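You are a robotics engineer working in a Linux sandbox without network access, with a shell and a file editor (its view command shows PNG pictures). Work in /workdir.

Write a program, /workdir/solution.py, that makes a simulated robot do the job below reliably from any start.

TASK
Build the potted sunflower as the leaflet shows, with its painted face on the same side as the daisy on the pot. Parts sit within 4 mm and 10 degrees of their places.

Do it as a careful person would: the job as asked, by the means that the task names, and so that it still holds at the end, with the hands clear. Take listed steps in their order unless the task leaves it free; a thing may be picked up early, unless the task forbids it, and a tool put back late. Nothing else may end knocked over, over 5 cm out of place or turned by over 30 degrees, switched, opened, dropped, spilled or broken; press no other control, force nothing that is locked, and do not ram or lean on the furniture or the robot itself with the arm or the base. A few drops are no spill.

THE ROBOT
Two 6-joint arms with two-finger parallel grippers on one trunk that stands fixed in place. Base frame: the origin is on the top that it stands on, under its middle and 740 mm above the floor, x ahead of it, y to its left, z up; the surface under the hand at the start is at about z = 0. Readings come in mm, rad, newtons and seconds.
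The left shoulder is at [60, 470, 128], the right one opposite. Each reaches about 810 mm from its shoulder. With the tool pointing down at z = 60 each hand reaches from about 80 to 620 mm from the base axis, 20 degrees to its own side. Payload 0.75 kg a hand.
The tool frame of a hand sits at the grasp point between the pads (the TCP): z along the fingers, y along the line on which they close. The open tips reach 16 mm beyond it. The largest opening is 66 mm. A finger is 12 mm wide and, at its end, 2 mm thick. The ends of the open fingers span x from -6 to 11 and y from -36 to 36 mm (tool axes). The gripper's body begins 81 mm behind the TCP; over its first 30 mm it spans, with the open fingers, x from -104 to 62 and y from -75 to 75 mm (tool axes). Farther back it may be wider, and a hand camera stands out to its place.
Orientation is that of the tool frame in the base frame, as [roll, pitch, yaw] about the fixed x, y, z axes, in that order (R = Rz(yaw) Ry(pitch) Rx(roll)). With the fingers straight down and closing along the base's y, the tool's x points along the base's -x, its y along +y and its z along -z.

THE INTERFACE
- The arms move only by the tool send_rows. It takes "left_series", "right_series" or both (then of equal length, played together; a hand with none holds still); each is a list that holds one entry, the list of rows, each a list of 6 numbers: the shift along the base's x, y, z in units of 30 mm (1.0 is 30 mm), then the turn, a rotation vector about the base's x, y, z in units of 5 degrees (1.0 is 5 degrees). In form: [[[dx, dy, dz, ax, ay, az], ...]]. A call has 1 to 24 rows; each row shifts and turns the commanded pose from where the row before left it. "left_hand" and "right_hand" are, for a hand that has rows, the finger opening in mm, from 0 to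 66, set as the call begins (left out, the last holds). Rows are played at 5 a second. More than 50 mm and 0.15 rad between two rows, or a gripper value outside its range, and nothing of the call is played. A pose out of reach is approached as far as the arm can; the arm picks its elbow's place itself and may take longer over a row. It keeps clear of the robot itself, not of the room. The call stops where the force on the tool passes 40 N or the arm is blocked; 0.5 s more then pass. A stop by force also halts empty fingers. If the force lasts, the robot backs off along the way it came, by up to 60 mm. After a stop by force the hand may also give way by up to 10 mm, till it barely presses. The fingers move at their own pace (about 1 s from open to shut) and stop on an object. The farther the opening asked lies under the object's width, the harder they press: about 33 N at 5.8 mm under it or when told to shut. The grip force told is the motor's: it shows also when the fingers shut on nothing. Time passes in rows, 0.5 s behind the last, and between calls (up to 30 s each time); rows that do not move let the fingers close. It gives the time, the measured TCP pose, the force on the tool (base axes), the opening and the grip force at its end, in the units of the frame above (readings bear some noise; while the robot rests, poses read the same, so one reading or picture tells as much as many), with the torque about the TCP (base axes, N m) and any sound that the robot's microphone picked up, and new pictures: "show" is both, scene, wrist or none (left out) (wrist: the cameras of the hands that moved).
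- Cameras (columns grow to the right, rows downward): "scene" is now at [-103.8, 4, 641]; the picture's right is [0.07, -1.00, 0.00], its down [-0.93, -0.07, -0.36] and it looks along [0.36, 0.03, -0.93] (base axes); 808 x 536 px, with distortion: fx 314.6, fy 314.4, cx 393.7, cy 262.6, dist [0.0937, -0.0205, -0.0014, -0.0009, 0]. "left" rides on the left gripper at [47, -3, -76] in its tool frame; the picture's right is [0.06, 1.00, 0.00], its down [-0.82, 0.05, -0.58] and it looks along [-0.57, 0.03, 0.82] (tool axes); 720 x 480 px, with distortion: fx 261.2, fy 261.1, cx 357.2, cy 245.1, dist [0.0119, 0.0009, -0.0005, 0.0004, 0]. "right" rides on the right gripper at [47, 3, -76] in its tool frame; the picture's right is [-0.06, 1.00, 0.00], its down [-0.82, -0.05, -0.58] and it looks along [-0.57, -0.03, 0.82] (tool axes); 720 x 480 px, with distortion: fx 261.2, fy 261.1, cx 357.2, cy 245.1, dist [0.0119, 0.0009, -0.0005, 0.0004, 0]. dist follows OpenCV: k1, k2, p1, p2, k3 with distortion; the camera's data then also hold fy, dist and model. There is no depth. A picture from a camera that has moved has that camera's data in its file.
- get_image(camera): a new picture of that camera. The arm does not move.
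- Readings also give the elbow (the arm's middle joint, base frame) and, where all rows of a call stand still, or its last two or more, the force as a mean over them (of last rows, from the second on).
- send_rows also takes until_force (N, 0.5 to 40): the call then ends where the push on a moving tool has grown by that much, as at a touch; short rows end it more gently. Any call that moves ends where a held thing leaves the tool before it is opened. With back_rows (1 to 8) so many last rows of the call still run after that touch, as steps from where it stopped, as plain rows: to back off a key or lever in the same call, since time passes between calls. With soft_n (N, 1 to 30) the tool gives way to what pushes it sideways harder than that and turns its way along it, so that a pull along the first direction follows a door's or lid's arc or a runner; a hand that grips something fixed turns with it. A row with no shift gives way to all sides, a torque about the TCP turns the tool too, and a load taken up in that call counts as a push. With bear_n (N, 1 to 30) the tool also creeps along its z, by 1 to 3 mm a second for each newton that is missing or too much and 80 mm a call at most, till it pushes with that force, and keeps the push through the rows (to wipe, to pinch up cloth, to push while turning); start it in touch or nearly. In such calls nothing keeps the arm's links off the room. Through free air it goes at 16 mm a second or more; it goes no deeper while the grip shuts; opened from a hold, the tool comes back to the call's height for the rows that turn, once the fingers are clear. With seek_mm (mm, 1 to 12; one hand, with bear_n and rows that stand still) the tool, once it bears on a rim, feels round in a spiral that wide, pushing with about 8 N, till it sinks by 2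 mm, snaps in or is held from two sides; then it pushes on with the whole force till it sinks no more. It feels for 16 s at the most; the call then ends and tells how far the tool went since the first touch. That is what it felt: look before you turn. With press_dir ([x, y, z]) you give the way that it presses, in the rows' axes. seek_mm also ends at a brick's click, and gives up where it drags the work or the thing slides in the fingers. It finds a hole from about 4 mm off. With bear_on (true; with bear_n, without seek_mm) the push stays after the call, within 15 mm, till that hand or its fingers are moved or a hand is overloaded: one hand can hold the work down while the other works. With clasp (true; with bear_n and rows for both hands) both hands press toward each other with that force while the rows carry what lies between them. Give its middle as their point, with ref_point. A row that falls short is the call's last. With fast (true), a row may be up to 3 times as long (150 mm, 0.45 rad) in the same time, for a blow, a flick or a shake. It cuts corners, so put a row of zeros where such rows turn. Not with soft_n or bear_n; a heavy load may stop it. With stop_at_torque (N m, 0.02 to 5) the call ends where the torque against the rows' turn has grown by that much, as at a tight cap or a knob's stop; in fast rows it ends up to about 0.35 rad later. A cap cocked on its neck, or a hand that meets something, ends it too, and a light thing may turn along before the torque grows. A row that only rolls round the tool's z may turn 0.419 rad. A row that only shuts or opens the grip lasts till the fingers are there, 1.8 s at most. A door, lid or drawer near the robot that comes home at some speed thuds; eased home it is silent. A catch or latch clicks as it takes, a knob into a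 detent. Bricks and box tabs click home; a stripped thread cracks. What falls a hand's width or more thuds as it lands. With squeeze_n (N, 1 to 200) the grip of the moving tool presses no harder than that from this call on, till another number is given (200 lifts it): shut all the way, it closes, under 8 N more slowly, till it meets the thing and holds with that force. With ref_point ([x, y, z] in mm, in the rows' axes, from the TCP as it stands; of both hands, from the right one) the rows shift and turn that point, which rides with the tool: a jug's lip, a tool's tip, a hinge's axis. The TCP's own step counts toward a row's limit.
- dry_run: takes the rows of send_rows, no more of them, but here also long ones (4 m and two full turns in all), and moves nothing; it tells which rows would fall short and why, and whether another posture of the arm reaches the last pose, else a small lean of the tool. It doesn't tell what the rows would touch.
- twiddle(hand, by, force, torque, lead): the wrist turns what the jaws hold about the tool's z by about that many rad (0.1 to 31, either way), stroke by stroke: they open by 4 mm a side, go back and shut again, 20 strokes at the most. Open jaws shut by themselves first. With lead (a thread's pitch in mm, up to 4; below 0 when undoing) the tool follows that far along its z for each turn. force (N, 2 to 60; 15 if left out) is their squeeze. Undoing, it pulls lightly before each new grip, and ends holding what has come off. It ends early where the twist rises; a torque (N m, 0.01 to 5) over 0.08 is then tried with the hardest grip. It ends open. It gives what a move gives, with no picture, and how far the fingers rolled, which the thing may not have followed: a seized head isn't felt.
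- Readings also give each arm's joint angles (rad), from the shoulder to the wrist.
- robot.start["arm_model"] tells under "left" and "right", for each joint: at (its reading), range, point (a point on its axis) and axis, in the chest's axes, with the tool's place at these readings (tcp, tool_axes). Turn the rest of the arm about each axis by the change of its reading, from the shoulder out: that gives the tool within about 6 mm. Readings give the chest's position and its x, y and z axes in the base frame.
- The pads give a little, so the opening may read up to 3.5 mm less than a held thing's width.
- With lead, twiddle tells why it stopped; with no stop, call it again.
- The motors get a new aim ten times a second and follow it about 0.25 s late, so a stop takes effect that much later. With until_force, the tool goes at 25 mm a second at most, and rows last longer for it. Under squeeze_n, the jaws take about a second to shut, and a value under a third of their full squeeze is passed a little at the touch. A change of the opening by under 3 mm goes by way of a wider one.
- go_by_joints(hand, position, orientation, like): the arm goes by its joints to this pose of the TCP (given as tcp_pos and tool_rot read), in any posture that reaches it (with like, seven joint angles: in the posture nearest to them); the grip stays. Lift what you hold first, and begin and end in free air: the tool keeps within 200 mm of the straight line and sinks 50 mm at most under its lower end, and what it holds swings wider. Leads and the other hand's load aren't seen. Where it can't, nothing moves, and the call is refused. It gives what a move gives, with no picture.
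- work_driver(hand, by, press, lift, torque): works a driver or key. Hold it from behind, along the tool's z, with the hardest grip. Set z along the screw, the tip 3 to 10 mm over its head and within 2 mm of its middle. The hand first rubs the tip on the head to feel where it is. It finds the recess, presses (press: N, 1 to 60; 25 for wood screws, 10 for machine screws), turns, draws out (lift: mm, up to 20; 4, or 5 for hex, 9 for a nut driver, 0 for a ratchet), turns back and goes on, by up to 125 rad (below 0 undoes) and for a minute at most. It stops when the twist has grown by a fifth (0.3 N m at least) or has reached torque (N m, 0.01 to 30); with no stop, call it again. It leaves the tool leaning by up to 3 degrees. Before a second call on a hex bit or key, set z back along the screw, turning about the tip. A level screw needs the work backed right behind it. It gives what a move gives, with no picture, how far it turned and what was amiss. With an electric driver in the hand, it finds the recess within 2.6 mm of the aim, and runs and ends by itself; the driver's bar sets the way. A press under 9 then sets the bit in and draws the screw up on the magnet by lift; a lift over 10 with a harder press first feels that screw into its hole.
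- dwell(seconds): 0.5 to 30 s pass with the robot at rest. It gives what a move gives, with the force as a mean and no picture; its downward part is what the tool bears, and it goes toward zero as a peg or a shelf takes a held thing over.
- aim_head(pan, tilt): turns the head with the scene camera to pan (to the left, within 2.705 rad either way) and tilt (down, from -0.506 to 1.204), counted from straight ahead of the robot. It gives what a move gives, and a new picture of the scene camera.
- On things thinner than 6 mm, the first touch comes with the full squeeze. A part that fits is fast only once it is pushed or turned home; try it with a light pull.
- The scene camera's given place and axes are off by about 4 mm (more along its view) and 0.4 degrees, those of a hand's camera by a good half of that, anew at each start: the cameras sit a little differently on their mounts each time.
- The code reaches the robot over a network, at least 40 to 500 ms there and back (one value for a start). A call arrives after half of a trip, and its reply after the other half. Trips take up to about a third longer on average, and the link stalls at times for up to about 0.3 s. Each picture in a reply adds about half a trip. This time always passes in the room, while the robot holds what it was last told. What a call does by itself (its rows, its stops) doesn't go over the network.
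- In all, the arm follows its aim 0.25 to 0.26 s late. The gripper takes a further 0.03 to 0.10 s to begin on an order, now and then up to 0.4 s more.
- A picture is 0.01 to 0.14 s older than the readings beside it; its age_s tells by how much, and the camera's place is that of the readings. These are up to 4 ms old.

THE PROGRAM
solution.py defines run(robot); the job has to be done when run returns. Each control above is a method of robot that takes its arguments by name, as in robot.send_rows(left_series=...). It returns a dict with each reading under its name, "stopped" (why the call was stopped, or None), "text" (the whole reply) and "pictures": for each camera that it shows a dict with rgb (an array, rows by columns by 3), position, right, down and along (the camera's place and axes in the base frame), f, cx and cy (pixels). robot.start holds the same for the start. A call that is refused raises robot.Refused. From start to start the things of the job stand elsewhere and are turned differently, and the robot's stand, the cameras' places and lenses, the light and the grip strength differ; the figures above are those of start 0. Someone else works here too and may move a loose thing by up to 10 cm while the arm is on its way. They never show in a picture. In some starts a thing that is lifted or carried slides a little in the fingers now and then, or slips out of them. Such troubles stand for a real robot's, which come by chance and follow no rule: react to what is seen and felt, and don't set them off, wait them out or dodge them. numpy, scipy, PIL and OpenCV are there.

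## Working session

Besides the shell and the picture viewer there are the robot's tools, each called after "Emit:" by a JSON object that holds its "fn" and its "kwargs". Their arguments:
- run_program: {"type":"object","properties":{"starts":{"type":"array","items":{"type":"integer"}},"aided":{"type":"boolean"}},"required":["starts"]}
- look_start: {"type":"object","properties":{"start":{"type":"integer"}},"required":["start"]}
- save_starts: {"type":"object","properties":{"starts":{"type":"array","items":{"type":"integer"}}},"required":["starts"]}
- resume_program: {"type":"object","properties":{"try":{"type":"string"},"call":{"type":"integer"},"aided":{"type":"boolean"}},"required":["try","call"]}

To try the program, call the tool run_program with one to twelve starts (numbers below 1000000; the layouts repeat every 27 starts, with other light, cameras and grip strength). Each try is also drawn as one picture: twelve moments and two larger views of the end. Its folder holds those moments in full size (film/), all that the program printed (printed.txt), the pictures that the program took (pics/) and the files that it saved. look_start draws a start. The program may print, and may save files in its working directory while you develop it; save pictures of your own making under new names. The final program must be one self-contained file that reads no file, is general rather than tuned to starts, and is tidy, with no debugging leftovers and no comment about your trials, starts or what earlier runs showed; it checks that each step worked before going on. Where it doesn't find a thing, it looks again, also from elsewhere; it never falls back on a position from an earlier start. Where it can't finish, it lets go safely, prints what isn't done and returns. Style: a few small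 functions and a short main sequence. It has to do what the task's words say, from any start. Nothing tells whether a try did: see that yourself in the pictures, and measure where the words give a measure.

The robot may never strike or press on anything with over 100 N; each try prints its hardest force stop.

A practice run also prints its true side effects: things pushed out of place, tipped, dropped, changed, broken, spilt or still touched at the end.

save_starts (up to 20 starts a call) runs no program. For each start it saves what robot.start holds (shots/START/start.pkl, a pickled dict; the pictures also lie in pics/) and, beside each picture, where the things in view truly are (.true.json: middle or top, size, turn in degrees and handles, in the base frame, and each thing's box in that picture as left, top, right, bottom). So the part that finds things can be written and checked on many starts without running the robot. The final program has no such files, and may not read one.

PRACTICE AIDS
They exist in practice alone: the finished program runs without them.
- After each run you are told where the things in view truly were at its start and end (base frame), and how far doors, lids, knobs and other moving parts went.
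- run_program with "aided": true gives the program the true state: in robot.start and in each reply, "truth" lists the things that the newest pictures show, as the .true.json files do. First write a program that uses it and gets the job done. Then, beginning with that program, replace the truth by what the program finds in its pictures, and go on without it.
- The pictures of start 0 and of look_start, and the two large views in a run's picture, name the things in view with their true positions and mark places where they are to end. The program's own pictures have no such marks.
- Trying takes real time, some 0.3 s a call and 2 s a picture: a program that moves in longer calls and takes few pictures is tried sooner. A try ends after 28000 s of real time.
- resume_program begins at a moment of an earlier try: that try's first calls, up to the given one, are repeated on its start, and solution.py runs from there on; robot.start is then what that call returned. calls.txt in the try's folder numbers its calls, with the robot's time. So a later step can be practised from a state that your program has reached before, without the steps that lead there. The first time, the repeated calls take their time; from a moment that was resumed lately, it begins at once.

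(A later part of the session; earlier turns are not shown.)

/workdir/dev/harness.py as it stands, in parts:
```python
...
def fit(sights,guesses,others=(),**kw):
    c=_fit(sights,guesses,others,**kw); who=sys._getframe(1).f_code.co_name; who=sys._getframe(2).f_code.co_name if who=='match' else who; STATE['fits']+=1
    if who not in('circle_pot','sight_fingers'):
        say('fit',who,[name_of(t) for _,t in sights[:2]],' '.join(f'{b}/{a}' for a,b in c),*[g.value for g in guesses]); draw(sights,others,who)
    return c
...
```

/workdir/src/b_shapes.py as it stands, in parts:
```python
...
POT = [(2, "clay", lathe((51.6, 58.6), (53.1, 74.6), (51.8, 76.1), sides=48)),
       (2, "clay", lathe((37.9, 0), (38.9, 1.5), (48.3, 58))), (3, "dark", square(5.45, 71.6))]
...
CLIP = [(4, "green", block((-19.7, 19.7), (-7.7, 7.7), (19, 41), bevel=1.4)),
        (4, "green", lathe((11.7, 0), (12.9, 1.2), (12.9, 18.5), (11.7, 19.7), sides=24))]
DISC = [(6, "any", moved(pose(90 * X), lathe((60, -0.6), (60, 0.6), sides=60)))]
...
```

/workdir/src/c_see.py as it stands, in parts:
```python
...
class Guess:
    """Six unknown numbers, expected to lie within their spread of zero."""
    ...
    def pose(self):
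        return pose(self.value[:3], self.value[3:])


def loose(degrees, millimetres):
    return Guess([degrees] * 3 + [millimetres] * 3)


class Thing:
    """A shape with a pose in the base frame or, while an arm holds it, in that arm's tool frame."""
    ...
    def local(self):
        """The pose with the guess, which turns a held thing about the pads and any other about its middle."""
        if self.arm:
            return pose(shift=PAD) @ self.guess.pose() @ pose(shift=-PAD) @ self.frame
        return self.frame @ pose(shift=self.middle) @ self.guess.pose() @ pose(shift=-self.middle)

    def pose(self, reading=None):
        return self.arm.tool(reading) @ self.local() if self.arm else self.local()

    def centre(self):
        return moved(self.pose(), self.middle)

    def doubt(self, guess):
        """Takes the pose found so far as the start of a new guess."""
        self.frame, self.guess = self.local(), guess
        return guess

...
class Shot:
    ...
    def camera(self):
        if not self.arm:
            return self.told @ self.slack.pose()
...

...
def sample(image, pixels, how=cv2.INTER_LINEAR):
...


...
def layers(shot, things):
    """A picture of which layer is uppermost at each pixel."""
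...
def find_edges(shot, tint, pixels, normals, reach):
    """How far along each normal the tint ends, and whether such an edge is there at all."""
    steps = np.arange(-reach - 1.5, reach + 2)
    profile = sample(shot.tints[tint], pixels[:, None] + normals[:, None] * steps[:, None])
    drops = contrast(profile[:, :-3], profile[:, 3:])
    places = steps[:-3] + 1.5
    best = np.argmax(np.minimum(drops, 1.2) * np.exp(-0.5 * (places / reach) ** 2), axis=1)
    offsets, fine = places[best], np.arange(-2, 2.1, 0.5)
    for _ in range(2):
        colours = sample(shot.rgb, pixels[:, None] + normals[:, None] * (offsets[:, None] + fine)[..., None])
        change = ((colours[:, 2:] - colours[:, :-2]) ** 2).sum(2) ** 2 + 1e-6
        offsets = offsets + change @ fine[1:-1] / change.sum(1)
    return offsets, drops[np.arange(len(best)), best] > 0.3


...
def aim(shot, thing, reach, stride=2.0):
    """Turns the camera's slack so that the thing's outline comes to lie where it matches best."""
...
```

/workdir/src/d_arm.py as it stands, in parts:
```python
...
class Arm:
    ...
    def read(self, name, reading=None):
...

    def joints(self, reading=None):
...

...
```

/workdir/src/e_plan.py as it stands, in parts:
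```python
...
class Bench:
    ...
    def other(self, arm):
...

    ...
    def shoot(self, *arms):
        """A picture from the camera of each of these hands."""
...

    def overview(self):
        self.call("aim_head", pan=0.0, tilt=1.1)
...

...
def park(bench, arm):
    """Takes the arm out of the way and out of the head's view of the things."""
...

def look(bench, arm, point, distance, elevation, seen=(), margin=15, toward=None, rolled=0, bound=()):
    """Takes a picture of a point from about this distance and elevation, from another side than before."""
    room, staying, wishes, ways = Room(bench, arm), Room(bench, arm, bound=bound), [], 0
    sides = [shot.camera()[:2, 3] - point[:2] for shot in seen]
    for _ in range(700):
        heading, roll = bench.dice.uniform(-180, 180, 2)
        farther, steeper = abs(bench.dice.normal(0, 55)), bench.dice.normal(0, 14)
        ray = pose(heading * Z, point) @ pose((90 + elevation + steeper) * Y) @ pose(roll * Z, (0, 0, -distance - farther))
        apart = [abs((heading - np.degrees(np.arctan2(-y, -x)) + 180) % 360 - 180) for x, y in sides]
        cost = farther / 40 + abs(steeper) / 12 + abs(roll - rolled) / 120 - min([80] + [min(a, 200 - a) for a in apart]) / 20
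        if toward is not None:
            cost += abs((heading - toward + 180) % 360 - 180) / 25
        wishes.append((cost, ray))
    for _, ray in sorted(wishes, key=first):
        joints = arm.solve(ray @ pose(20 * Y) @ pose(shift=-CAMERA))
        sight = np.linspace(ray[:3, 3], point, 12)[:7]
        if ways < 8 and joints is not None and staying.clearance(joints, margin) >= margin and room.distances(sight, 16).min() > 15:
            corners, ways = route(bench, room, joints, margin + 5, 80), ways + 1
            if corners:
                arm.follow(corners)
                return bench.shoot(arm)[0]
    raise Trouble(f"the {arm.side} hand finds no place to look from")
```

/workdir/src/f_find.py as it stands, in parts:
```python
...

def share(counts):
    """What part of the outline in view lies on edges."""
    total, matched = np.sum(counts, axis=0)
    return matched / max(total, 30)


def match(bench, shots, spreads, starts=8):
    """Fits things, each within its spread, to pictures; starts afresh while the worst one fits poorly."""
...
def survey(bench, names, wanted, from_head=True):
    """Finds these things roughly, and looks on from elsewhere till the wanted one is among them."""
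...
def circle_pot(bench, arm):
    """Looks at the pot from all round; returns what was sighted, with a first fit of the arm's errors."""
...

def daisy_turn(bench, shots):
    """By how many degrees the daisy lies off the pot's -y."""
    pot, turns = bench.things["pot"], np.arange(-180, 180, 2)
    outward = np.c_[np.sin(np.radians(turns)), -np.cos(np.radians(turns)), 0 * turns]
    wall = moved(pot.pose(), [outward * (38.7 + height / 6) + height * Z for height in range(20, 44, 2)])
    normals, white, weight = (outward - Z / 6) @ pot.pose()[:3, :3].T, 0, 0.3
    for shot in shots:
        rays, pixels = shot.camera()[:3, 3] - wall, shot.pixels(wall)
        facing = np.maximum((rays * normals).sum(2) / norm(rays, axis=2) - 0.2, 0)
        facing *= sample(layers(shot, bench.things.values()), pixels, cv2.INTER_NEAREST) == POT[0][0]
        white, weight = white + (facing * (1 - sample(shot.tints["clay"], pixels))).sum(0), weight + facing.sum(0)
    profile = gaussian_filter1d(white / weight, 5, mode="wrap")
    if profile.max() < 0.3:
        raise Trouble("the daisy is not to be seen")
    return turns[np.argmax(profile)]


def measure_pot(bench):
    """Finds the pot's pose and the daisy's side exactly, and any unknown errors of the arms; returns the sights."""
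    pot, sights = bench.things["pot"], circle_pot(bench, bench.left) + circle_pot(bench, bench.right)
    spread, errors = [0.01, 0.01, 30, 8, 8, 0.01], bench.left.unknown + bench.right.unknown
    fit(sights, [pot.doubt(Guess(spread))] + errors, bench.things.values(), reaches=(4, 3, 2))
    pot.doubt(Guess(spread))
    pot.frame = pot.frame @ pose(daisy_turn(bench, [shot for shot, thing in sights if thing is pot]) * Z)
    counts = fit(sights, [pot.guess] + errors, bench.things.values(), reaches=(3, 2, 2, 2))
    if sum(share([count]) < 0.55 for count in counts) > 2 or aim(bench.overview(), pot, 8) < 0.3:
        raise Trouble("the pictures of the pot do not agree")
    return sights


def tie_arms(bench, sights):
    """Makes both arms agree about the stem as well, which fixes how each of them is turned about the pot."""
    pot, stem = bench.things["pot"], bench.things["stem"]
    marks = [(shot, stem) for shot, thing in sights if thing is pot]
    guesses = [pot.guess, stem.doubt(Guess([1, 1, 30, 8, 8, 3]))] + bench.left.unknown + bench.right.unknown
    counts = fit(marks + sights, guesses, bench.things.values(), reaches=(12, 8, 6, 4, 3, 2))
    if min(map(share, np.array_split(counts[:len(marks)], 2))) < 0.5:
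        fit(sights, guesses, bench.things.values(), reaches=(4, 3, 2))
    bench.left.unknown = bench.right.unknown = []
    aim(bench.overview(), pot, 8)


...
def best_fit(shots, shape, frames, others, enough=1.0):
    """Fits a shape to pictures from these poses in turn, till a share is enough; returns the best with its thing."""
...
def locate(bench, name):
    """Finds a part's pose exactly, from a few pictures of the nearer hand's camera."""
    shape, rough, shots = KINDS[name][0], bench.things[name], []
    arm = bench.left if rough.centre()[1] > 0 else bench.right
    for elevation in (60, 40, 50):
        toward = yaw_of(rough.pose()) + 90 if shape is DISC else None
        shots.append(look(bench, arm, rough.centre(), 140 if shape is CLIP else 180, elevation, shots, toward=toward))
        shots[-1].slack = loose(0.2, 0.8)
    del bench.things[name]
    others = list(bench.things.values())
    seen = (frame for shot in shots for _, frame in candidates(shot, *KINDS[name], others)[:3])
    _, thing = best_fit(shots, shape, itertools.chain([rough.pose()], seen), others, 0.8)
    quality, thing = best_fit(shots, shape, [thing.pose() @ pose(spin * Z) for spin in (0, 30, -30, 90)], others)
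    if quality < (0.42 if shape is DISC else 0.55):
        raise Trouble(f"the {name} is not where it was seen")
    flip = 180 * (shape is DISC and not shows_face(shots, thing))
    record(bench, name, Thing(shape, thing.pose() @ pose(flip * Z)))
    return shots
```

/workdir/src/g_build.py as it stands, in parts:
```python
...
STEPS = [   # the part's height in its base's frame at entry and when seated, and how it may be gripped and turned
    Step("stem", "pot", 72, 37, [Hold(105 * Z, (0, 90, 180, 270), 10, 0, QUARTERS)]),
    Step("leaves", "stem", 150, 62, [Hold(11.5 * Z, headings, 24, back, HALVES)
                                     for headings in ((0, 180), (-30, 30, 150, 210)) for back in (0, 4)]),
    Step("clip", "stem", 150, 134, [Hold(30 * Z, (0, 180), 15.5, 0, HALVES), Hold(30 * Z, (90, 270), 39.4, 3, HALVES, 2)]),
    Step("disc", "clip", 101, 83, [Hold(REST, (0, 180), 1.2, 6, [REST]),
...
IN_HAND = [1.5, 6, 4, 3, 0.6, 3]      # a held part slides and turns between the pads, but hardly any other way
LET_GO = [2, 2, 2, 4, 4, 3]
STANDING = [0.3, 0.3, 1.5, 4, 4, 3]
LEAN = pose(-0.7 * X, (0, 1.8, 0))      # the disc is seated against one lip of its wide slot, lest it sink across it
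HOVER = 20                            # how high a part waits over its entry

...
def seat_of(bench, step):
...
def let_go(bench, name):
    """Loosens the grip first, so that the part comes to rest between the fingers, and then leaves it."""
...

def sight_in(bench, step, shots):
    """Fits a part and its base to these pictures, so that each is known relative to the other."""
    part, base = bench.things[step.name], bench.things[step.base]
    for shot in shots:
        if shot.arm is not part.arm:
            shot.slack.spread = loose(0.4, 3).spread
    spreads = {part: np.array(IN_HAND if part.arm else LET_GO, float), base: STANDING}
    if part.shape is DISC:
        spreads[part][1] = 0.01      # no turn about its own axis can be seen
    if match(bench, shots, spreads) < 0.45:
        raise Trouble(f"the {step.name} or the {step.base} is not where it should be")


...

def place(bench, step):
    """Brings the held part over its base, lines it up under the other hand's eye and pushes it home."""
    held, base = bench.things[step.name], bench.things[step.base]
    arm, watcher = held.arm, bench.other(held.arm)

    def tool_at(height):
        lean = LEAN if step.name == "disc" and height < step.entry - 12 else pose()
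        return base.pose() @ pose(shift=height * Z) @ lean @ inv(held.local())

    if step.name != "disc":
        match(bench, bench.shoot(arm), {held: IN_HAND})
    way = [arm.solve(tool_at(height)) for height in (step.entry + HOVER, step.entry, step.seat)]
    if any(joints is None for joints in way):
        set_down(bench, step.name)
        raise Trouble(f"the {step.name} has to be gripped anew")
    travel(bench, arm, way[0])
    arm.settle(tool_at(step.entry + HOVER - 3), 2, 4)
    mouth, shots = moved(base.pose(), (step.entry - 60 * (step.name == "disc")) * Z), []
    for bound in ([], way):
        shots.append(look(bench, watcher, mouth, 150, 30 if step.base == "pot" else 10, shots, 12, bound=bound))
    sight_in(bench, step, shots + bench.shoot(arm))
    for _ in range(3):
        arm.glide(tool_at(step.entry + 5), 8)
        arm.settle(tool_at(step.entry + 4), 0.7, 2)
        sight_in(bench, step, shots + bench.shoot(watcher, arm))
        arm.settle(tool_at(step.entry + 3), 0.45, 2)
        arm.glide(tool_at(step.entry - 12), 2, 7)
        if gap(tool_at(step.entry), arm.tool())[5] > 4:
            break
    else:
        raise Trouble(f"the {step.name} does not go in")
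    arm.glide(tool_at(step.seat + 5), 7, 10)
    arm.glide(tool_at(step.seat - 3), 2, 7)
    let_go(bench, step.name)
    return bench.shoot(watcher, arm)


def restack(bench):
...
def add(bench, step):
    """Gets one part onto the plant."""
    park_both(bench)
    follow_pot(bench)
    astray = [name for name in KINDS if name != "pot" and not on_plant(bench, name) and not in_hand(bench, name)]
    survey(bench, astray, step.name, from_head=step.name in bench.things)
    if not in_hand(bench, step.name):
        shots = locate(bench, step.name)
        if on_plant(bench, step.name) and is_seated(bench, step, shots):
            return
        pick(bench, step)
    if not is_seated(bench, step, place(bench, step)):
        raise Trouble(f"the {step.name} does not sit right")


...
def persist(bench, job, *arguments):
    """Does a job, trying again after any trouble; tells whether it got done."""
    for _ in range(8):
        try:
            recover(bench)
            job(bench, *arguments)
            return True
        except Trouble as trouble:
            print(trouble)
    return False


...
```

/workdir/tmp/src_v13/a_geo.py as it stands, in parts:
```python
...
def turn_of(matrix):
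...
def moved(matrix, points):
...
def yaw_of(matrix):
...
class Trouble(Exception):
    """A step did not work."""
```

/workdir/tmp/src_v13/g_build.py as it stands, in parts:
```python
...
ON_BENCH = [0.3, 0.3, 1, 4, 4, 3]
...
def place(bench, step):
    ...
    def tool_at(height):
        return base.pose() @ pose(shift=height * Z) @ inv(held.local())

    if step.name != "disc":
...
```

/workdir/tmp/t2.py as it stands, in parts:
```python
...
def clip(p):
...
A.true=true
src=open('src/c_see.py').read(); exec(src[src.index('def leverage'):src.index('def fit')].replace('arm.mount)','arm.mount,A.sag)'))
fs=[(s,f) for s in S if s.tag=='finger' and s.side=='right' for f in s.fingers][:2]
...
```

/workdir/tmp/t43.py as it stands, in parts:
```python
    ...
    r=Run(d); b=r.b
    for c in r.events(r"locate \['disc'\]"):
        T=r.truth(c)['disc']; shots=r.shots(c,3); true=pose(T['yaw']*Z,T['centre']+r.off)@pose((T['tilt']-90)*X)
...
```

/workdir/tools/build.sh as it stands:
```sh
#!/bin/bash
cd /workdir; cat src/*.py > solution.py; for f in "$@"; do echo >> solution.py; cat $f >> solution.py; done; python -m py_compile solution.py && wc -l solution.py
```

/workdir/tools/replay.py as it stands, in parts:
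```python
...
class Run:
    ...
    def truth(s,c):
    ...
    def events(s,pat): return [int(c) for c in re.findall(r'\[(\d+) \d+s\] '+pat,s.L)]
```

```bash
cd /workdir && cat > tmp/t44.py <<'E'
exec(open('/workdir/tools/replay.py').read())
def prof(bench, shots):
    pot, turns = bench.things["pot"], np.arange(-180, 180, 2)
    outward = np.c_[np.sin(np.radians(turns)), -np.cos(np.radians(turns)), 0 * turns]
    wall = moved(pot.pose(), [outward * (38.7 + height / 6) + height * Z for height in range(20, 44, 2)])
    normals, white, weight = (outward - Z / 6) @ pot.pose()[:3, :3].T, 0.1, 0.3
    for shot in shots:
        rays, pixels = shot.camera()[:3, 3] - wall, shot.pixels(wall)
        facing = np.maximum((rays * normals).sum(2) / norm(rays, axis=2) - 0.2, 0)
        facing *= sample(layers(shot, bench.things.values()), pixels, cv2.INTER_NEAREST) == POT[0][0]
        white, weight = white + (facing * (1 - sample(shot.tints["clay"], pixels))).sum(0), weight + facing.sum(0)
    return gaussian_filter1d(white / weight, 5, mode="wrap"),weight
for d in sys.argv[1:]:
    r=Run(d); b=r.b; c=r.events(r'daisy_turn')[-1]; T=r.truth(c)['pot']; shots=[s for s in r.shots(c,17) if s.arm.joints(s.reading)[0]!=0]
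    pot=Thing(POT,pose(T['yaw']*Z,(T['centre']+r.off)*[1,1,0])); b.things={'pot':pot}
    shots=[s for s in shots if aim(s,pot,10)>.4]; fit([(s,pot) for s in shots],[],reaches=(4,3,2))
    p,w=prof(b,shots); k=np.argmax(p); out=f'{d[5:]} n{len(shots)} turn {2*k-180} peak {p[k]:.2f} rival {np.roll(p,-k)[25:-25].max():.2f} unseen {2*(w<1).sum()} w@daisy {w[90]:.1f} hole:'
    t=time.process_time()
    for e in (10,20,30,40):
        hole=Thing(POT[2:],pot.pose()@pose(e*Z)); keep=[s.slack.value.copy() for s in shots]
        fit([(s,hole) for s in shots],[hole.doubt(Guess([.01,.01,30,.5,.5,.5]))],[pot],reaches=(2,)*8); out+=f' {(yaw_of(hole.pose())-T["yaw"]+180)%360-180:.1f}'
        for s,v in zip(shots,keep): s.slack.value=v
    print(out,f'{(time.process_time()-t)/4:.1f}s',flush=True)
E
python3 tmp/t44.py runs/019_start* > tmp/o1.txt & python3 tmp/t44.py runs/018_start*  > tmp/o2.txt; wait; cat tmp/o1.txt tmp/o2.txt
```

```text
019_start10 n16 turn 0 peak 0.88 rival 0.10 unseen 0 w@daisy 6.4 hole: 0.4 0.4 0.4 0.4 2.2s
019_start11 n16 turn 0 peak 0.90 rival 0.83 unseen 132 w@daisy 16.5 hole: 0.6 0.6 0.6 0.6 2.1s
019_start6 n16 turn 0 peak 0.86 rival 0.03 unseen 0 w@daisy 2.6 hole: 0.6 0.6 0.6 0.6 2.2s
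019_start7 n16 turn 2 peak 0.85 rival 0.32 unseen 28 w@daisy 4.6 hole: 0.7 0.7 0.7 0.7 2.2s
019_start8 n16 turn -8 peak 0.52 rival 0.33 unseen 60 w@daisy 0.3 hole: 0.4 0.4 0.5 0.4 2.3s
019_start9 n16 turn 2 peak 0.81 rival 0.03 unseen 0 w@daisy 3.0 hole: 0.7 0.7 0.7 0.7 2.4s
018_start17 n16 turn -2 peak 0.91 rival 0.08 unseen 0 w@daisy 4.6 hole: 0.0 0.1 0.1 0.1 2.2s
018_start2 n16 turn 0 peak 0.91 rival 0.26 unseen 24 w@daisy 11.0 hole: 1.0 1.0 1.0 1.1 2.2s
018_start3 n16 turn 2 peak 0.85 rival 0.17 unseen 2 w@daisy 2.4 hole: 0.4 0.4 0.4 0.4 2.2s
018_start4 n16 turn 0 peak 0.83 rival 0.08 unseen 0 w@daisy 3.8 hole: 1.3 1.3 1.3 1.3 2.2s
018_start5 n16 turn 0 peak 0.88 rival 0.10 unseen 0 w@daisy 9.0 hole: 0.0 0.0 0.0 11.3 2.3s
018_start8 n16 turn 0 peak 0.83 rival 0.04 unseen 0 w@daisy 1.6 hole: 0.4 0.4 0.4 0.4 2.2s
```

```bash
cd /workdir && cat >> tmp/t44.py <<'E'
    print(np.round(p[::5]*100)); print(np.round(w[::5],1)); print({k:v['centre'] for k,v in r.truth(c).items()})
E
python3 tmp/t44.py runs/019_start11; ls runs/019_start11/*measure_pot*
```

```text
019_start11 n16 turn 0 peak 0.90 rival 0.83 unseen 132 w@daisy 16.5 hole: 0.6 0.6 0.6 0.6 2.0s
[28. 32. 33. 33. 33. 33. 33. 33. 33. 33. 33. 32. 26. 17. 14. 22. 48. 78. 90. 79. 47. 16.  4.  1.  1.  3.  8. 21. 44. 68. 82. 80. 67. 48. 31. 24.]
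[ 0.3  0.3  0.3  0.3  0.3  0.3  0.3  0.3  0.3  0.3  0.3  0.3  0.3  1.9  4.2  7.3 11.  14.4 16.5 18.7 20.7 20.6 18.6 15.2 13.1 10.4  8.9  7.9  6.4  5.1  4.8  4.8  4.4  3.6  2.6  1.3]
{'pot': [117.0, 136.0, 36.0], 'stem': [197.0, -124.0, 86.0], 'leaves': [85.0, -144.0, 25.0], 'clip': [237.0, -191.0, 30.0], 'disc': [185.0, 272.0, 70.0]}
runs/019_start11/fit_0086_038_measure_pot.jpg
runs/019_start11/fit_0086_039_measure_pot.jpg
```

View /workdir/runs/019_start11/fit_0086_039_measure_pot.jpg

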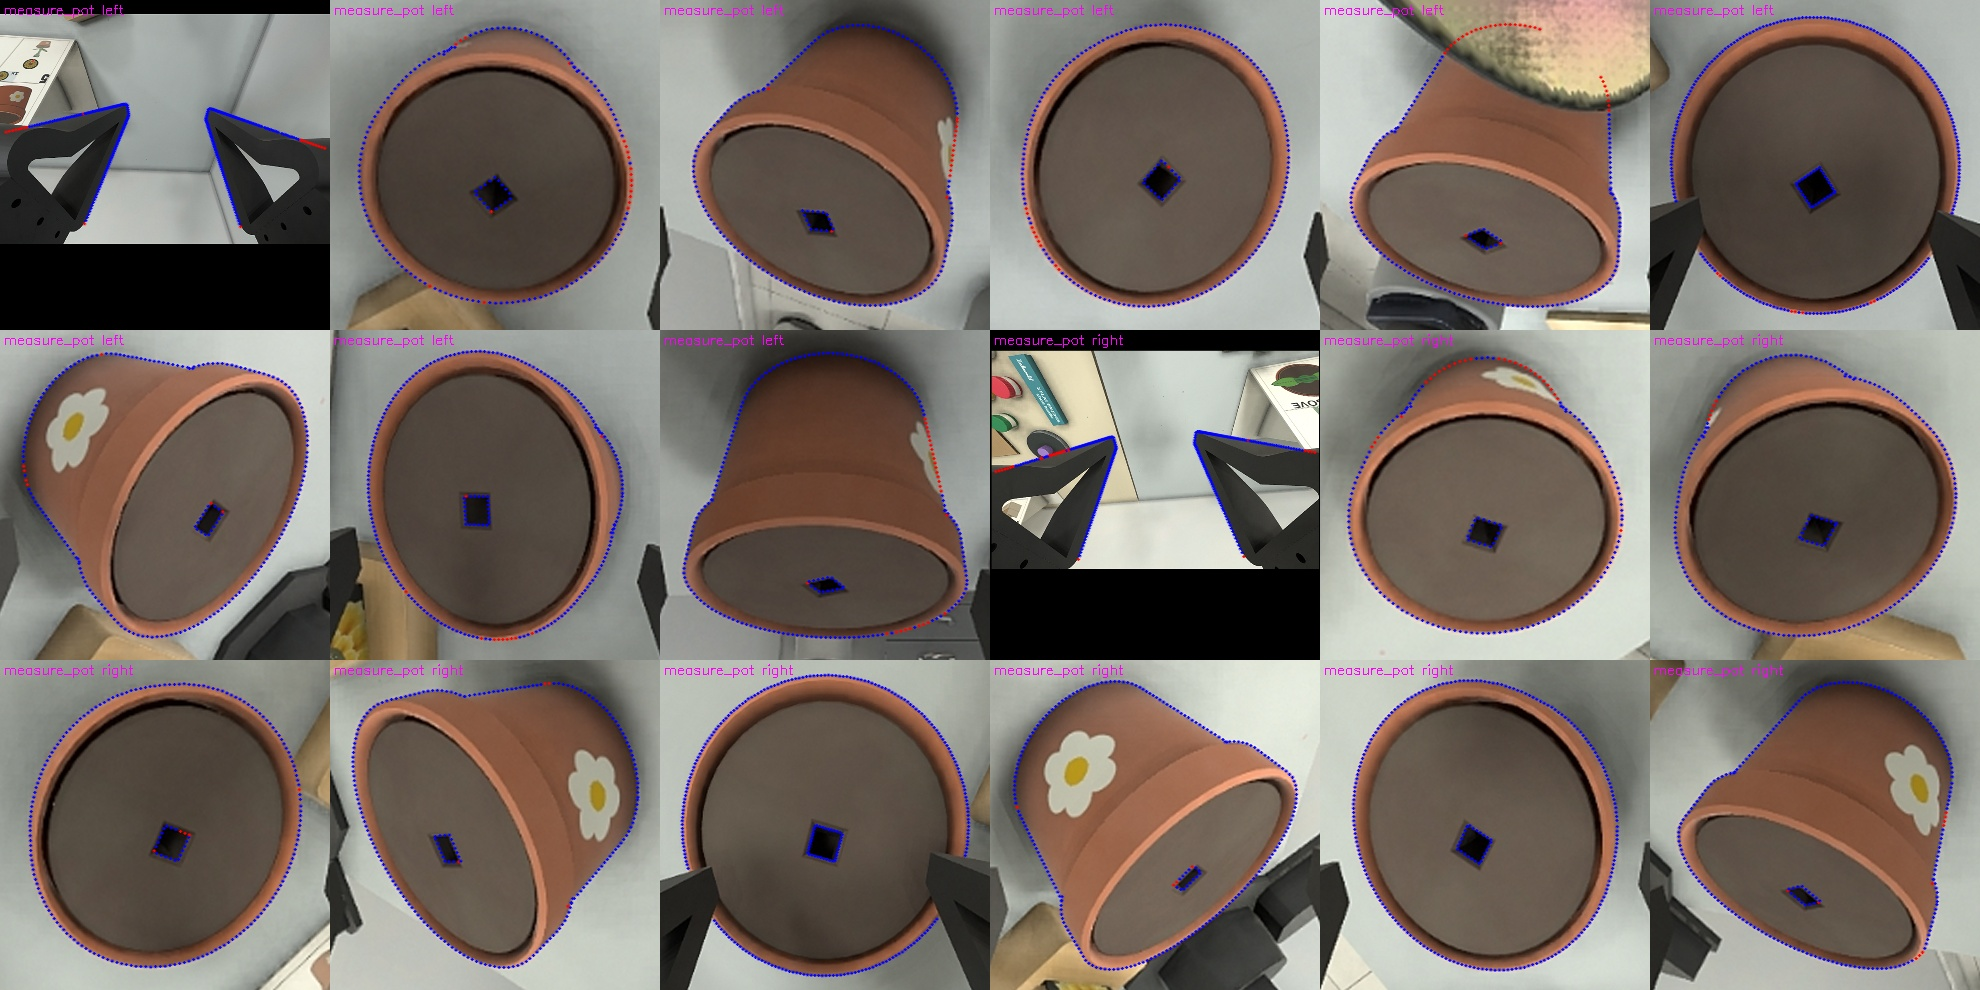

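```bash
cd /workdir && head -16 runs/019_start11/log.txt | cut -c1-330
```

```text
[0 0s] recover [] 0.0s 
[1 1s] survey [] 1.4s  leaflet[ 2.5  1.3 -0.5]y-1.0t0.0/0
[6 13s] survey [] 5.7s  leaflet[ 5.1  1.3 -0.5]y-1.0t0.0/0 pot[5.1 2.3 2.1]y-23.0t0.0/0 disc[2.5 3.4 0. ]y-3.0t0.0/93 leaves[ 2.7  1.3 -2.4]y-173.0t24.0/0 stem[2.9 1.2 0. ]y137.0t0.0/0 clip[ 9.   0.1 -5.5]y6.0t0.0/0
[19 50s]    TRUTH daisy pot [166.0, 50.0, 36.0] 23.0 0 -> [117.0, 136.0, 36.0] 22.0 0
[20 51s] !! measure_pot Trouble('the pot is not where it was seen')
[20 51s] !! prepare Trouble('the pot is not where it was seen')
[20 51s] recover [] 0.0s 
[21 52s] survey [] 2.0s  leaflet[ 5.1  1.4 -0.5]y-1.0t0.0/0 pot[ 54.1 -83.7   2.1]y-22.0t0.0/0 disc[2.5 3.4 0. ]y-3.0t0.0/93 leaves[ 2.7  1.3 -2.4]y-173.0t24.0/0 stem[2.9 1.2 0. ]y137.0t0.0/0 clip[ 9.   0.1 -5.5]y6.0t0.0/0
[24 60s] survey [] 8.0s  leaflet[ 4.9  1.3 -0.5]y-1.0t0.0/0 pot[3.2 2.4 2.1]y-22.0t0.0/0 disc[2.6 3.4 0. ]y-3.0t0.0/93 leaves[ 2.8  1.3 -2.4]y-173.0t24.0/0 stem[2.8 1.3 0. ]y137.0t0.0/0 clip[ 8.9  0.1 -5.5]y6.0t0.0/0
[86 234s] fit measure_pot ['hand', 'pot'] 267/288 148/174 167/186 171/194 149/187 230/254 204/210 203/227 182/213 251/278 139/174 183/199 189/204 207/216 229/255 213/221 216/231 201/215 [ -0.   -0.    0.4 -10.4  -1.4   0. ] [ 1.1  0.6 -0.8 -2.1  2.4 -0.1] [ 0.   0.3  0.   0.8 -1.  -4.4] [ 1.2  0.3 -1.1 -0.5  0.   3.1] [ 0.1 -0.2
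[86 234s] daisy_turn [] 0.2s 22
[86 234s] fit measure_pot ['hand', 'pot'] 269/290 156/174 171/187 184/194 150/184 248/255 203/211 215/227 187/215 247/276 145/175 194/199 197/202 212/216 255/255 215/220 231/231 206/216 [-0.  -0.   0.1  0.5 -0.   0. ] [ 1.   0.6 -0.8 -2.1  2.4 -0.1] [ 0.   0.3  0.   0.8 -1.1 -4.3] [ 1.1  0.3 -1.1 -0.4  0.   3.1] [ 0.1 -0.2  0.2 
[87 242s] measure_pot [] 28.1s  pot[-6.7  1.1  2.1]y0.5t0.0/0 stem[2.8 1.3 0. ]y137.0t0.0/0
[88 243s] survey [] 0.2s  leaflet[ 4.9  1.3 -0.5]y-1.0t0.0/0 pot[-6.7  1.1  2.1]y0.5t0.0/0 disc[2.6 3.4 0. ]y-3.0t0.0/93 leaves[ 2.8  1.3 -2.4]y-173.0t24.0/0 stem[-7.3  2.2  0. ]y92.0t0.0/0 clip[ 8.9  0.1 -5.5]y6.0t0.0/0
[88 243s] fit tie_arms ['stem', 'stem'] 0/0 0/0 0/0 13/13 0/0 0/0 0/0 0/0 0/0 0/0 44/65 0/0 0/0 0/0 0/0 0/0 268/289 154/173 171/187 184/194 150/184 249/255 205/211 215/227 187/215 247/276 145/175 194/199 197/202 211/216 255/255 215/220 231/231 205/216 [-0.  -0.   0.1  0.5 -0.1  0. ] [0.1 0.  4.6 1.3 2.4 0.5] [ 1.   0.6 -0.8 -2.1
[88 243s] fit tie_arms ['hand', 'pot'] 268/289 154/173 170/187 184/194 150/184 248/255 205/211 215/227 187/215 248/276 145/175 194/199 197/202 211/216 255/255 214/220 231/231 205/216 [-0.  -0.   0.1  0.5 -0.   0. ] [0. 0. 0. 0. 0. 0.] [ 1.   0.6 -0.8 -2.1  2.4 -0.1] [ 0.   0.3  0.   0.8 -1.1 -4.3] [ 1.1  0.3 -1.1 -0.4  0.   3.1]
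```

```bash
cd /workdir && rm -rf tmp/src_v14 && cp -r src tmp/src_v14 && python3 - <<'E'
import re
def sub(f,a,b):
    s=open(f).read(); assert s.count(a)==1,(f,a,s.count(a)); open(f,'w').write(s.replace(a,b))
sub('src/c_see.py','''    steps = np.arange(-reach - 1.5, reach + 2)
    profile = sample(shot.tints[tint], pixels''','''    if tint == "any" and reach > 3:      # from afar the petals' edge would pass for the disc's dark rim
        tint = "dark"
    steps = np.arange(-reach - 1.5, reach + 2)
    profile = sample(shot.tints[tint], pixels''')
sub('src/e_plan.py','''margin=15, toward=None, rolled=0, bound=()):
    """Takes a picture of a point from about this distance and elevation, from another side than before."""
''','''margin=15, flat=None, rolled=0, bound=()):
    """Takes a picture of a point from about this distance and elevation, from another side than before.

    A flat thing is not to be seen edge-on, and the place has to be out of the way of where the other arm is bound.
    """
''')
sub('src/e_plan.py','''        if toward is not None:
            cost += abs((heading - toward + 180) % 360 - 180) / 25
''','''        if flat:
            cost += max(0, 40 - abs((heading - yaw_of(flat.pose()) + 90) % 180 - 90)) / 5
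''')
s=open('src/f_find.py').read()
a=s.index('def daisy_turn'); b=s.index('def tie_arms')
s=s[:a]+'''def daisy_turn(bench, shots):
    """By how many degrees the daisy lies off the pot's -y; if the pictures show a plain wall, it is on the side they miss."""
    pot, turns = bench.things["pot"], np.arange(-180, 180, 2)
    outward = np.c_[np.sin(np.radians(turns)), -np.cos(np.radians(turns)), 0 * turns]
    wall = moved(pot.pose(), [outward * (38.7 + height / 6) + height * Z for height in (8, 53, *range(20, 44, 2))])
    normals, white, weight = (outward - Z / 6) @ pot.pose()[:3, :3].T, 0.1, 0.3
    for shot in shots:
        rays, pixels = shot.camera()[:3, 3] - wall, shot.pixels(wall)
        clay = sample(shot.tints["clay"], pixels)
        facing = np.maximum((rays * normals).sum(2) / norm(rays, axis=2) - 0.2, 0) * clay[0] * clay[1]
        facing *= sample(layers(shot, bench.things.values()), pixels, cv2.INTER_NEAREST) == POT[0][0]
        white, weight = white + (facing * (1 - clay))[2:].sum(0), weight + facing[2:].sum(0)
    profile = gaussian_filter1d(white / weight, 5, mode="wrap")
    best = np.argmax(profile)
    if profile[best] < np.roll(profile, -best)[25:-25].max() + 0.15:
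        raise Trouble("the daisy is not to be seen")
    return turns[best]


def measure_pot(bench):
    """Finds the pot's pose and the daisy's side exactly, and any unknown errors of the arms; returns the sights."""
    pot, sights = bench.things["pot"], circle_pot(bench, bench.left) + circle_pot(bench, bench.right)
    shots, errors = [shot for shot, thing in sights if thing is pot], bench.left.unknown + bench.right.unknown
    fit(sights, [pot.doubt(Guess(ON_BENCH))] + errors, bench.things.values(), reaches=(4, 3, 2))
    hole = Thing(POT[2:], pot.pose() @ pose(daisy_turn(bench, shots) * Z))
    fit([(shot, hole) for shot in shots], [hole.doubt(Guess([0.01, 0.01, 30, 0.01, 0.01, 0.01]))], bench.things.values(), [2] * 8)
    pot.doubt(Guess(ON_BENCH))
    pot.frame = hole.pose()
    counts = fit(sights, [pot.guess] + errors, bench.things.values(), reaches=(3, 2, 2, 2))
    if sum(share([count]) < 0.55 for count in counts) > 2 or aim(bench.overview(), pot, 8) < 0.3:
        raise Trouble("the pictures of the pot do not agree")
    return sights


'''+s[b:]
open('src/f_find.py','w').write(s)
sub('src/f_find.py','''

def share(counts):''','''ON_BENCH = [0.01, 0.01, 30, 8, 8, 0.01]      # spreads of a pose: three turns in degrees, then three shifts


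def share(counts):''')
sub('src/f_find.py','''        toward = yaw_of(rough.pose()) + 90 if shape is DISC else None
        shots.append(look(bench, arm, rough.centre(), 140 if shape is CLIP else 180, elevation, shots, toward=toward))
''','''        distance = 140 if shape is CLIP else 180
        shots.append(look(bench, arm, rough.centre(), distance, elevation, shots, flat=shape is DISC and rough))
''')
sub('src/f_find.py','if quality < (0.42 if shape is DISC else 0.55):','if quality < 0.55:')
g='src/g_build.py'
sub(g,'''LEAN = pose(-0.7 * X, (0, 1.8, 0))      # the disc is seated against one lip of its wide slot, lest it sink across it
''','')
sub(g,'''        lean = LEAN if step.name == "disc" and height < step.entry - 12 else pose()
        return base.pose() @ pose(shift=height * Z) @ lean @ inv(held.local())
''','''        return base.pose() @ pose(shift=height * Z) @ inv(held.local())
''')
s=open(g).read()
a=s.index('def sight_in'); b=s.index('def place')
s=s[:a]+'''def sight_in(bench, name, base, shots):
    """Fits a part and a thing below it to these pictures, so that each is known relative to the other."""
    part = bench.things[name]
    for shot in shots:
        if shot.arm is not part.arm:
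            shot.slack.spread = loose(0.4 if part.arm else 0.15, 3).spread
    spreads = {part: np.array(IN_HAND if part.arm else LET_GO, float), bench.things[base]: STANDING}
    if part.shape is DISC:
        spreads[part][1] = 0.01      # no turn about its own axis can be seen
    if match(bench, shots, spreads) < 0.45:
        raise Trouble(f"the {name} or the {base} is not where it should be")


def is_seated(bench, step, shots):
    """Whether these pictures show a part in its place; it cannot sit any lower than that.

    All the play in the plant adds up in the disc, so that is held against the pot.
    """
    if step.name == "disc":
        sight_in(bench, "disc", "pot", shots)
        restack(bench)
    else:
        sight_in(bench, step.name, step.base, shots)
    misses = [inv(seat_of(bench, step) @ pose(turn)) @ bench.things[step.name].pose() for turn in step.holds[0].turns]
    return any(norm(miss[:3, 3].clip([-99, -99, 0])) < 3.6 and norm(turn_of(miss)) < 7 for miss in misses)


'''+s[b:]
open(g,'w').write(s)
E
grep -n "sight_in\|step.name == \"disc\"\|step.name != \"disc\"" src/g_build.py
```

```text
122:def sight_in(bench, name, base, shots):
140:    if step.name == "disc":
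141:        sight_in(bench, "disc", "pot", shots)
144:        sight_in(bench, step.name, step.base, shots)
157:    if step.name != "disc":
165:    mouth, shots = moved(base.pose(), (step.entry - 60 * (step.name == "disc")) * Z), []
168:    sight_in(bench, step, shots + bench.shoot(arm))
172:        sight_in(bench, step, shots + bench.shoot(watcher, arm))
```

```bash
cd /workdir && python3 - <<'E'
def sub(f,a,b,n=1):
    s=open(f).read(); assert s.count(a)==n,(f,a,s.count(a)); open(f,'w').write(s.replace(a,b))
g='src/g_build.py'
sub(g,'sight_in(bench, step, shots + ','sight_in(bench, step.name, step.base, shots + ',2)
sub(g,'STANDING = [0.3, 0.3,','STANDING = [0.1, 0.1,')
sub(g,'''    arm, watcher = held.arm, bench.other(held.arm)
''','''    arm, watcher, flat = held.arm, bench.other(held.arm), held.shape is DISC and held
''')
sub(g,'''    if step.name != "disc":
        match(bench''','''    if not flat:
        match(bench''')
sub(g,'''(step.entry - 60 * (step.name == "disc")) * Z)''','''(step.entry - 60 * bool(flat)) * Z)''')
sub(g,'''shots, 12, bound=bound))''','''shots, 12, flat, bound=bound))''')
sub(g,'''    let_go(bench, step.name)
    return bench.shoot(watcher, arm)
''','''    let_go(bench, step.name)
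''')
sub(g,'''    if not is_seated(bench, step, place(bench, step)):
''','''    place(bench, step)
    if not is_seated(bench, step, locate(bench, "disc") if step.name == "disc" else bench.shoot(*bench.arms)):
''')
sub(g,'''    survey(bench, astray, step.name, from_head=step.name in bench.things)
''','''    survey(bench, astray, step.name, from_head=step.name in bench.things)
''')
sub(g,'''        except Trouble as trouble:''','''        except (Trouble, ValueError, cv2.error) as trouble:''')
sub('src/f_find.py','''    arm = bench.left if rough.centre()[1] > 0 else bench.right
''','''    arm = bench.left if rough.centre()[1] > 0 else bench.right
    park(bench, bench.other(arm))
''')
E
cat > tmp/t45.py <<'E'
exec(open('/workdir/tools/replay.py').read())
for d in sys.argv[1:]:
    r=Run(d); b=r.b
    for c in r.events(r"locate \['disc'\]"):
        TT=r.truth(c); T,P=TT['disc'],TT['pot']
        if T['centre'][2]<200: continue
        shots=r.shots(c,3); b.built=['stem','leaves','clip']; b.things={'pot':Thing(POT,pose(P['yaw']*Z,(P['centre']+r.off)*[1,1,0]))}; restack(b)
        for s in shots: s.slack=loose(.2,.8)
        q,t=best_fit(shots,DISC,[seat_of(b,STEPS[3])],list(b.things.values())); b.things['disc']=t
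        m0=inv(seat_of(b,STEPS[3]))@t.pose()
        ok=is_seated(b,STEPS[3],shots); m=inv(seat_of(b,STEPS[3]))@t.pose()
        print(d[5:],c,f'q{q:.2f}',ok,'before',m0[:3,3],'after',m[:3,3],turn_of(m),'true',moved(pose(-P['yaw']*Z),np.subtract(T['centre'],P['centre']))[:2],T['tilt'],'pot',b.things['pot'].guess.value,flush=True)
E
python3 tmp/t45.py runs/019_start{6,7,9} > tmp/o1.txt & python3 tmp/t45.py runs/019_start{10,11}  > tmp/o2.txt; wait; cat tmp/o1.txt tmp/o2.txt
```

```text
019_start6 451 q0.97 False before [-0.3 -2.3 -1. ] after [ 0.1 -3.5  2.3] [ 3.6 -0.   0.7] true [ 1.1 -3.4] 93 pot [ 0.1  0.  -0.3 -0.3  1.1 -2.6]
019_start6 538 q0.77 False before [-0.1 -2.2 -1.3] after [ 0.9 -3.4  3.3] [ 3.5 -0.   0. ] true [ 1.1 -3.4] 93 pot [ 0.   0.   0.3 -0.9  1.1 -3.1]
019_start6 621 q0.92 True before [ 0.4  3.9 -0.7] after [0.9 2.8 1.7] [-2.3 -0.   0.1] true [1.1 3. ] 88 pot [-0.   0.  -0.1 -0.4  0.9 -1.8]
019_start6 694 q0.91 True before [-0.3  3.7 -0.9] after [-0.1  2.3  1.4] [-2.1 -0.   0.5] true [0.4 2.2] 88 pot [ 0.   0.  -0.3 -0.3  1.3 -1.8]
019_start7 433 q0.88 True before [ 1.   2.1 -0.8] after [1.9 2.3 1.8] [-0.5  0.  -0.4] true [1.5 1.7] 89 pot [ 0.  -0.  -0.  -0.7 -0.1 -2.1]
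019_start7 542 q0.97 True before [-1.5  2.6 -0.5] after [-0.7  2.1  2.8] [-1.1  0.  -2. ] true [-1.1  2.8] 88 pot [-0.   0.   0.6 -0.6  0.4 -2.4]
019_start7 643 q0.97 False before [-1.5  3.4 -0.7] after [-1.3  3.6  2.3] [-2.9  0.  -0.2] true [-1.4  3.7] 87 pot [ 0.  -0.   0.2 -0.1 -0.  -2.4]
019_start7 720 q0.96 False before [-1.1 -2.6 -0.8] after [-0.6 -2.5  2.7] [3.7 0.  0.7] true [-1.2 -2.6] 93 pot [ 0.  -0.  -0.2 -0.3 -0.  -2.8]
019_start9 408 q0.98 True before [-0.5  2.9 -1.2] after [0.2 2.5 2.3] [-1.6  0.  -0. ] true [-0.6  2.9] 88 pot [-0.  -0.   0.4 -0.6  0.4 -2.7]
019_start9 486 q0.97 False before [-1.2  4.6 -1.2] after [-0.1  4.6  2.8] [-3.1  0.   0.7] true [-0.8  3.9] 87 pot [-0.  -0.  -0.  -0.7  0.1 -3.3]
019_start10 398 q0.98 False before [ 0.7 -4.4 -1.2] after [ 1.1 -4.5  1.5] [ 4.2 -0.   0.3] true [ 0.9 -4.4] 94 pot [ 0.   0.   0.3 -0.3  0.1 -2.1]
019_start10 477 q0.99 True before [ 0.  -1.5 -1.1] after [ 1.3 -1.   1.5] [0.3 0.  0.2] true [ 0.6 -0.8] 90 pot [ 0.  -0.  -0.2 -1.2 -0.4 -2.2]
019_start11 445 q0.99 True before [ 0.6  1.4 -0.3] after [0.9 2.  1.2] [-1.6 -0.   0.1] true [0.7 1.9] 88 pot [ 0.   0.  -0.1 -0.2 -0.3 -1.5]
019_start11 516 q0.97 False before [ 0.7  2.3 -0.2] after [1.2 2.9 2.6] [-2.4 -0.   1.1] true [1.1 2.8] 87 pot [ 0.   0.  -0.2 -0.3 -0.4 -2.4]
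019_start11 594 q0.99 True before [1.3 1.7 0.1] after [1.8 1.9 1. ] [-1.6 -0.1  0.8] true [2.1 2.4] 88 pot [ 0.   0.1 -0.  -0.6 -0.1 -0.9]
019_start11 668 q0.97 False before [ 0.5 -4.1 -0.7] after [ 1.1 -3.9  1.3] [3.3 0.  2. ] true [ 0.7 -3.5] 93 pot [ 0.   0.  -0.7 -0.5 -0.2 -1.6]
```

```bash
cd /workdir && python3 - <<'E'
def sub(f,a,b,n=1):
    s=open(f).read(); assert s.count(a)==n,(f,a,s.count(a)); open(f,'w').write(s.replace(a,b))
g='src/g_build.py'
sub(g,'''        if shot.arm is not part.arm:
            shot.slack.spread = loose(0.4 if part.arm else 0.15, 3).spread
''','''        if shot.arm is not shots[-1].arm:      # the two arms never quite agree
            shot.slack.spread = loose(0.4, 3).spread
''')
sub(g,'STANDING = [0.1, 0.1, 1.5, 4, 4, 3]','STANDING = [0.1, 0.1, 1.5, 4, 4, 0.6]')
sub(g,'< 3.6 and','< 3.7 and')
E
python3 tmp/t45.py runs/019_start{6,7,9} > tmp/o1.txt & python3 tmp/t45.py runs/019_start{10,11}  > tmp/o2.txt; wait; cat tmp/o1.txt tmp/o2.txt
```

```text
019_start6 451 q0.97 True before [-0.3 -2.3 -1. ] after [-0.2 -3.3  0.6] [ 3.6 -0.   0.6] true [ 1.1 -3.4] 93 pot [ 0.1  0.1 -0.2  0.2  1.  -0.8]
019_start6 538 q0.77 True before [-0.1 -2.2 -1.3] after [ 0.5 -3.2  0.5] [ 3.5 -0.   0.3] true [ 1.1 -3.4] 93 pot [ 0.   0.   0.1 -0.4  1.1 -0.6]
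019_start6 621 q0.92 True before [ 0.4  3.9 -0.7] after [0.8 2.8 0.6] [-2.3 -0.   0. ] true [1.1 3. ] 88 pot [-0.   0.   0.  -0.3  1.1 -0.6]
019_start6 694 q0.91 True before [-0.3  3.7 -0.9] after [-0.4  2.4 -0.1] [-2.1 -0.  -0. ] true [0.4 2.2] 88 pot [ 0.   0.   0.2  0.1  1.3 -0.4]
019_start7 433 q0.88 True before [ 1.   2.1 -0.8] after [2.  2.4 0.1] [-0.5  0.  -0.6] true [1.5 1.7] 89 pot [ 0.  -0.   0.1 -1.1 -0.3 -0.7]
019_start7 542 q0.97 True before [-1.5  2.6 -0.5] after [-0.9  2.4  1.1] [-1.1  0.  -1.9] true [-1.1  2.8] 88 pot [-0.   0.   0.6 -0.5  0.2 -0.7]
019_start7 643 q0.97 False before [-1.5  3.4 -0.7] after [-1.2  3.7  0.7] [-2.8  0.   0.1] true [-1.4  3.7] 87 pot [ 0.  -0.  -0.  -0.3 -0.2 -0.7]
019_start7 720 q0.96 True before [-1.1 -2.6 -0.8] after [-0.8 -2.4  1. ] [ 3.7 -0.   0.5] true [-1.2 -2.6] 93 pot [ 0.   0.  -0.  -0.2 -0.2 -0.8]
019_start9 408 q0.98 True before [-0.5  2.9 -1.2] after [0.2 3.1 0.5] [-1.7  0.   0.2] true [-0.6  2.9] 88 pot [ 0.  -0.   0.2 -0.6 -0.2 -0.8]
019_start9 486 q0.97 False before [-1.2  4.6 -1.2] after [-0.2  4.8  0.6] [-3.2  0.   0.8] true [-0.8  3.9] 87 pot [ 0.  -0.  -0.  -0.6 -0.2 -0.9]
019_start10 398 q0.98 False before [ 0.7 -4.4 -1.2] after [ 1.  -4.3 -0.1] [ 4.3 -0.   0.2] true [ 0.9 -4.4] 94 pot [ 0.   0.   0.3 -0.4 -0.1 -0.6]
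019_start10 477 q0.99 True before [ 0.  -1.5 -1.1] after [ 1.4 -0.9  0.2] [0.2 0.  0.2] true [ 0.6 -0.8] 90 pot [ 0.  -0.  -0.2 -1.4 -0.5 -0.7]
019_start11 445 q0.99 True before [ 0.6  1.4 -0.3] after [0.8 2.  0.2] [-1.6 -0.   0.4] true [0.7 1.9] 88 pot [ 0.   0.  -0.4 -0.2 -0.5 -0.4]
019_start11 516 q0.97 True before [ 0.7  2.3 -0.2] after [1.1 2.8 0.5] [-2.4 -0.   1.3] true [1.1 2.8] 87 pot [-0.   0.  -0.4 -0.3 -0.4 -0.4]
019_start11 594 q0.99 True before [1.3 1.7 0.1] after [1.6 2.1 0.3] [-1.6 -0.1  1. ] true [2.1 2.4] 88 pot [ 0.   0.1 -0.2 -0.3 -0.3 -0.3]
019_start11 668 q0.97 False before [ 0.5 -4.1 -0.7] after [ 1.  -3.9  0. ] [ 3.3 -0.   1.3] true [ 0.7 -3.5] 93 pot [ 0.   0.  -0.  -0.6 -0.2 -0.3]
```

```bash
cd /workdir
timeout 300 python3 tools/fake.py 8 2>&1 | tail -8; tools/build.sh dev/harness.py
```

```text
 8 t653 c364 p79 cpu46 | stem r0 15 16/16 | leaves l1 35 15/16 | clip r0 20 10/16 | disc l0 0 15/13 | <the sunflower is built>
1336 solution.py
```

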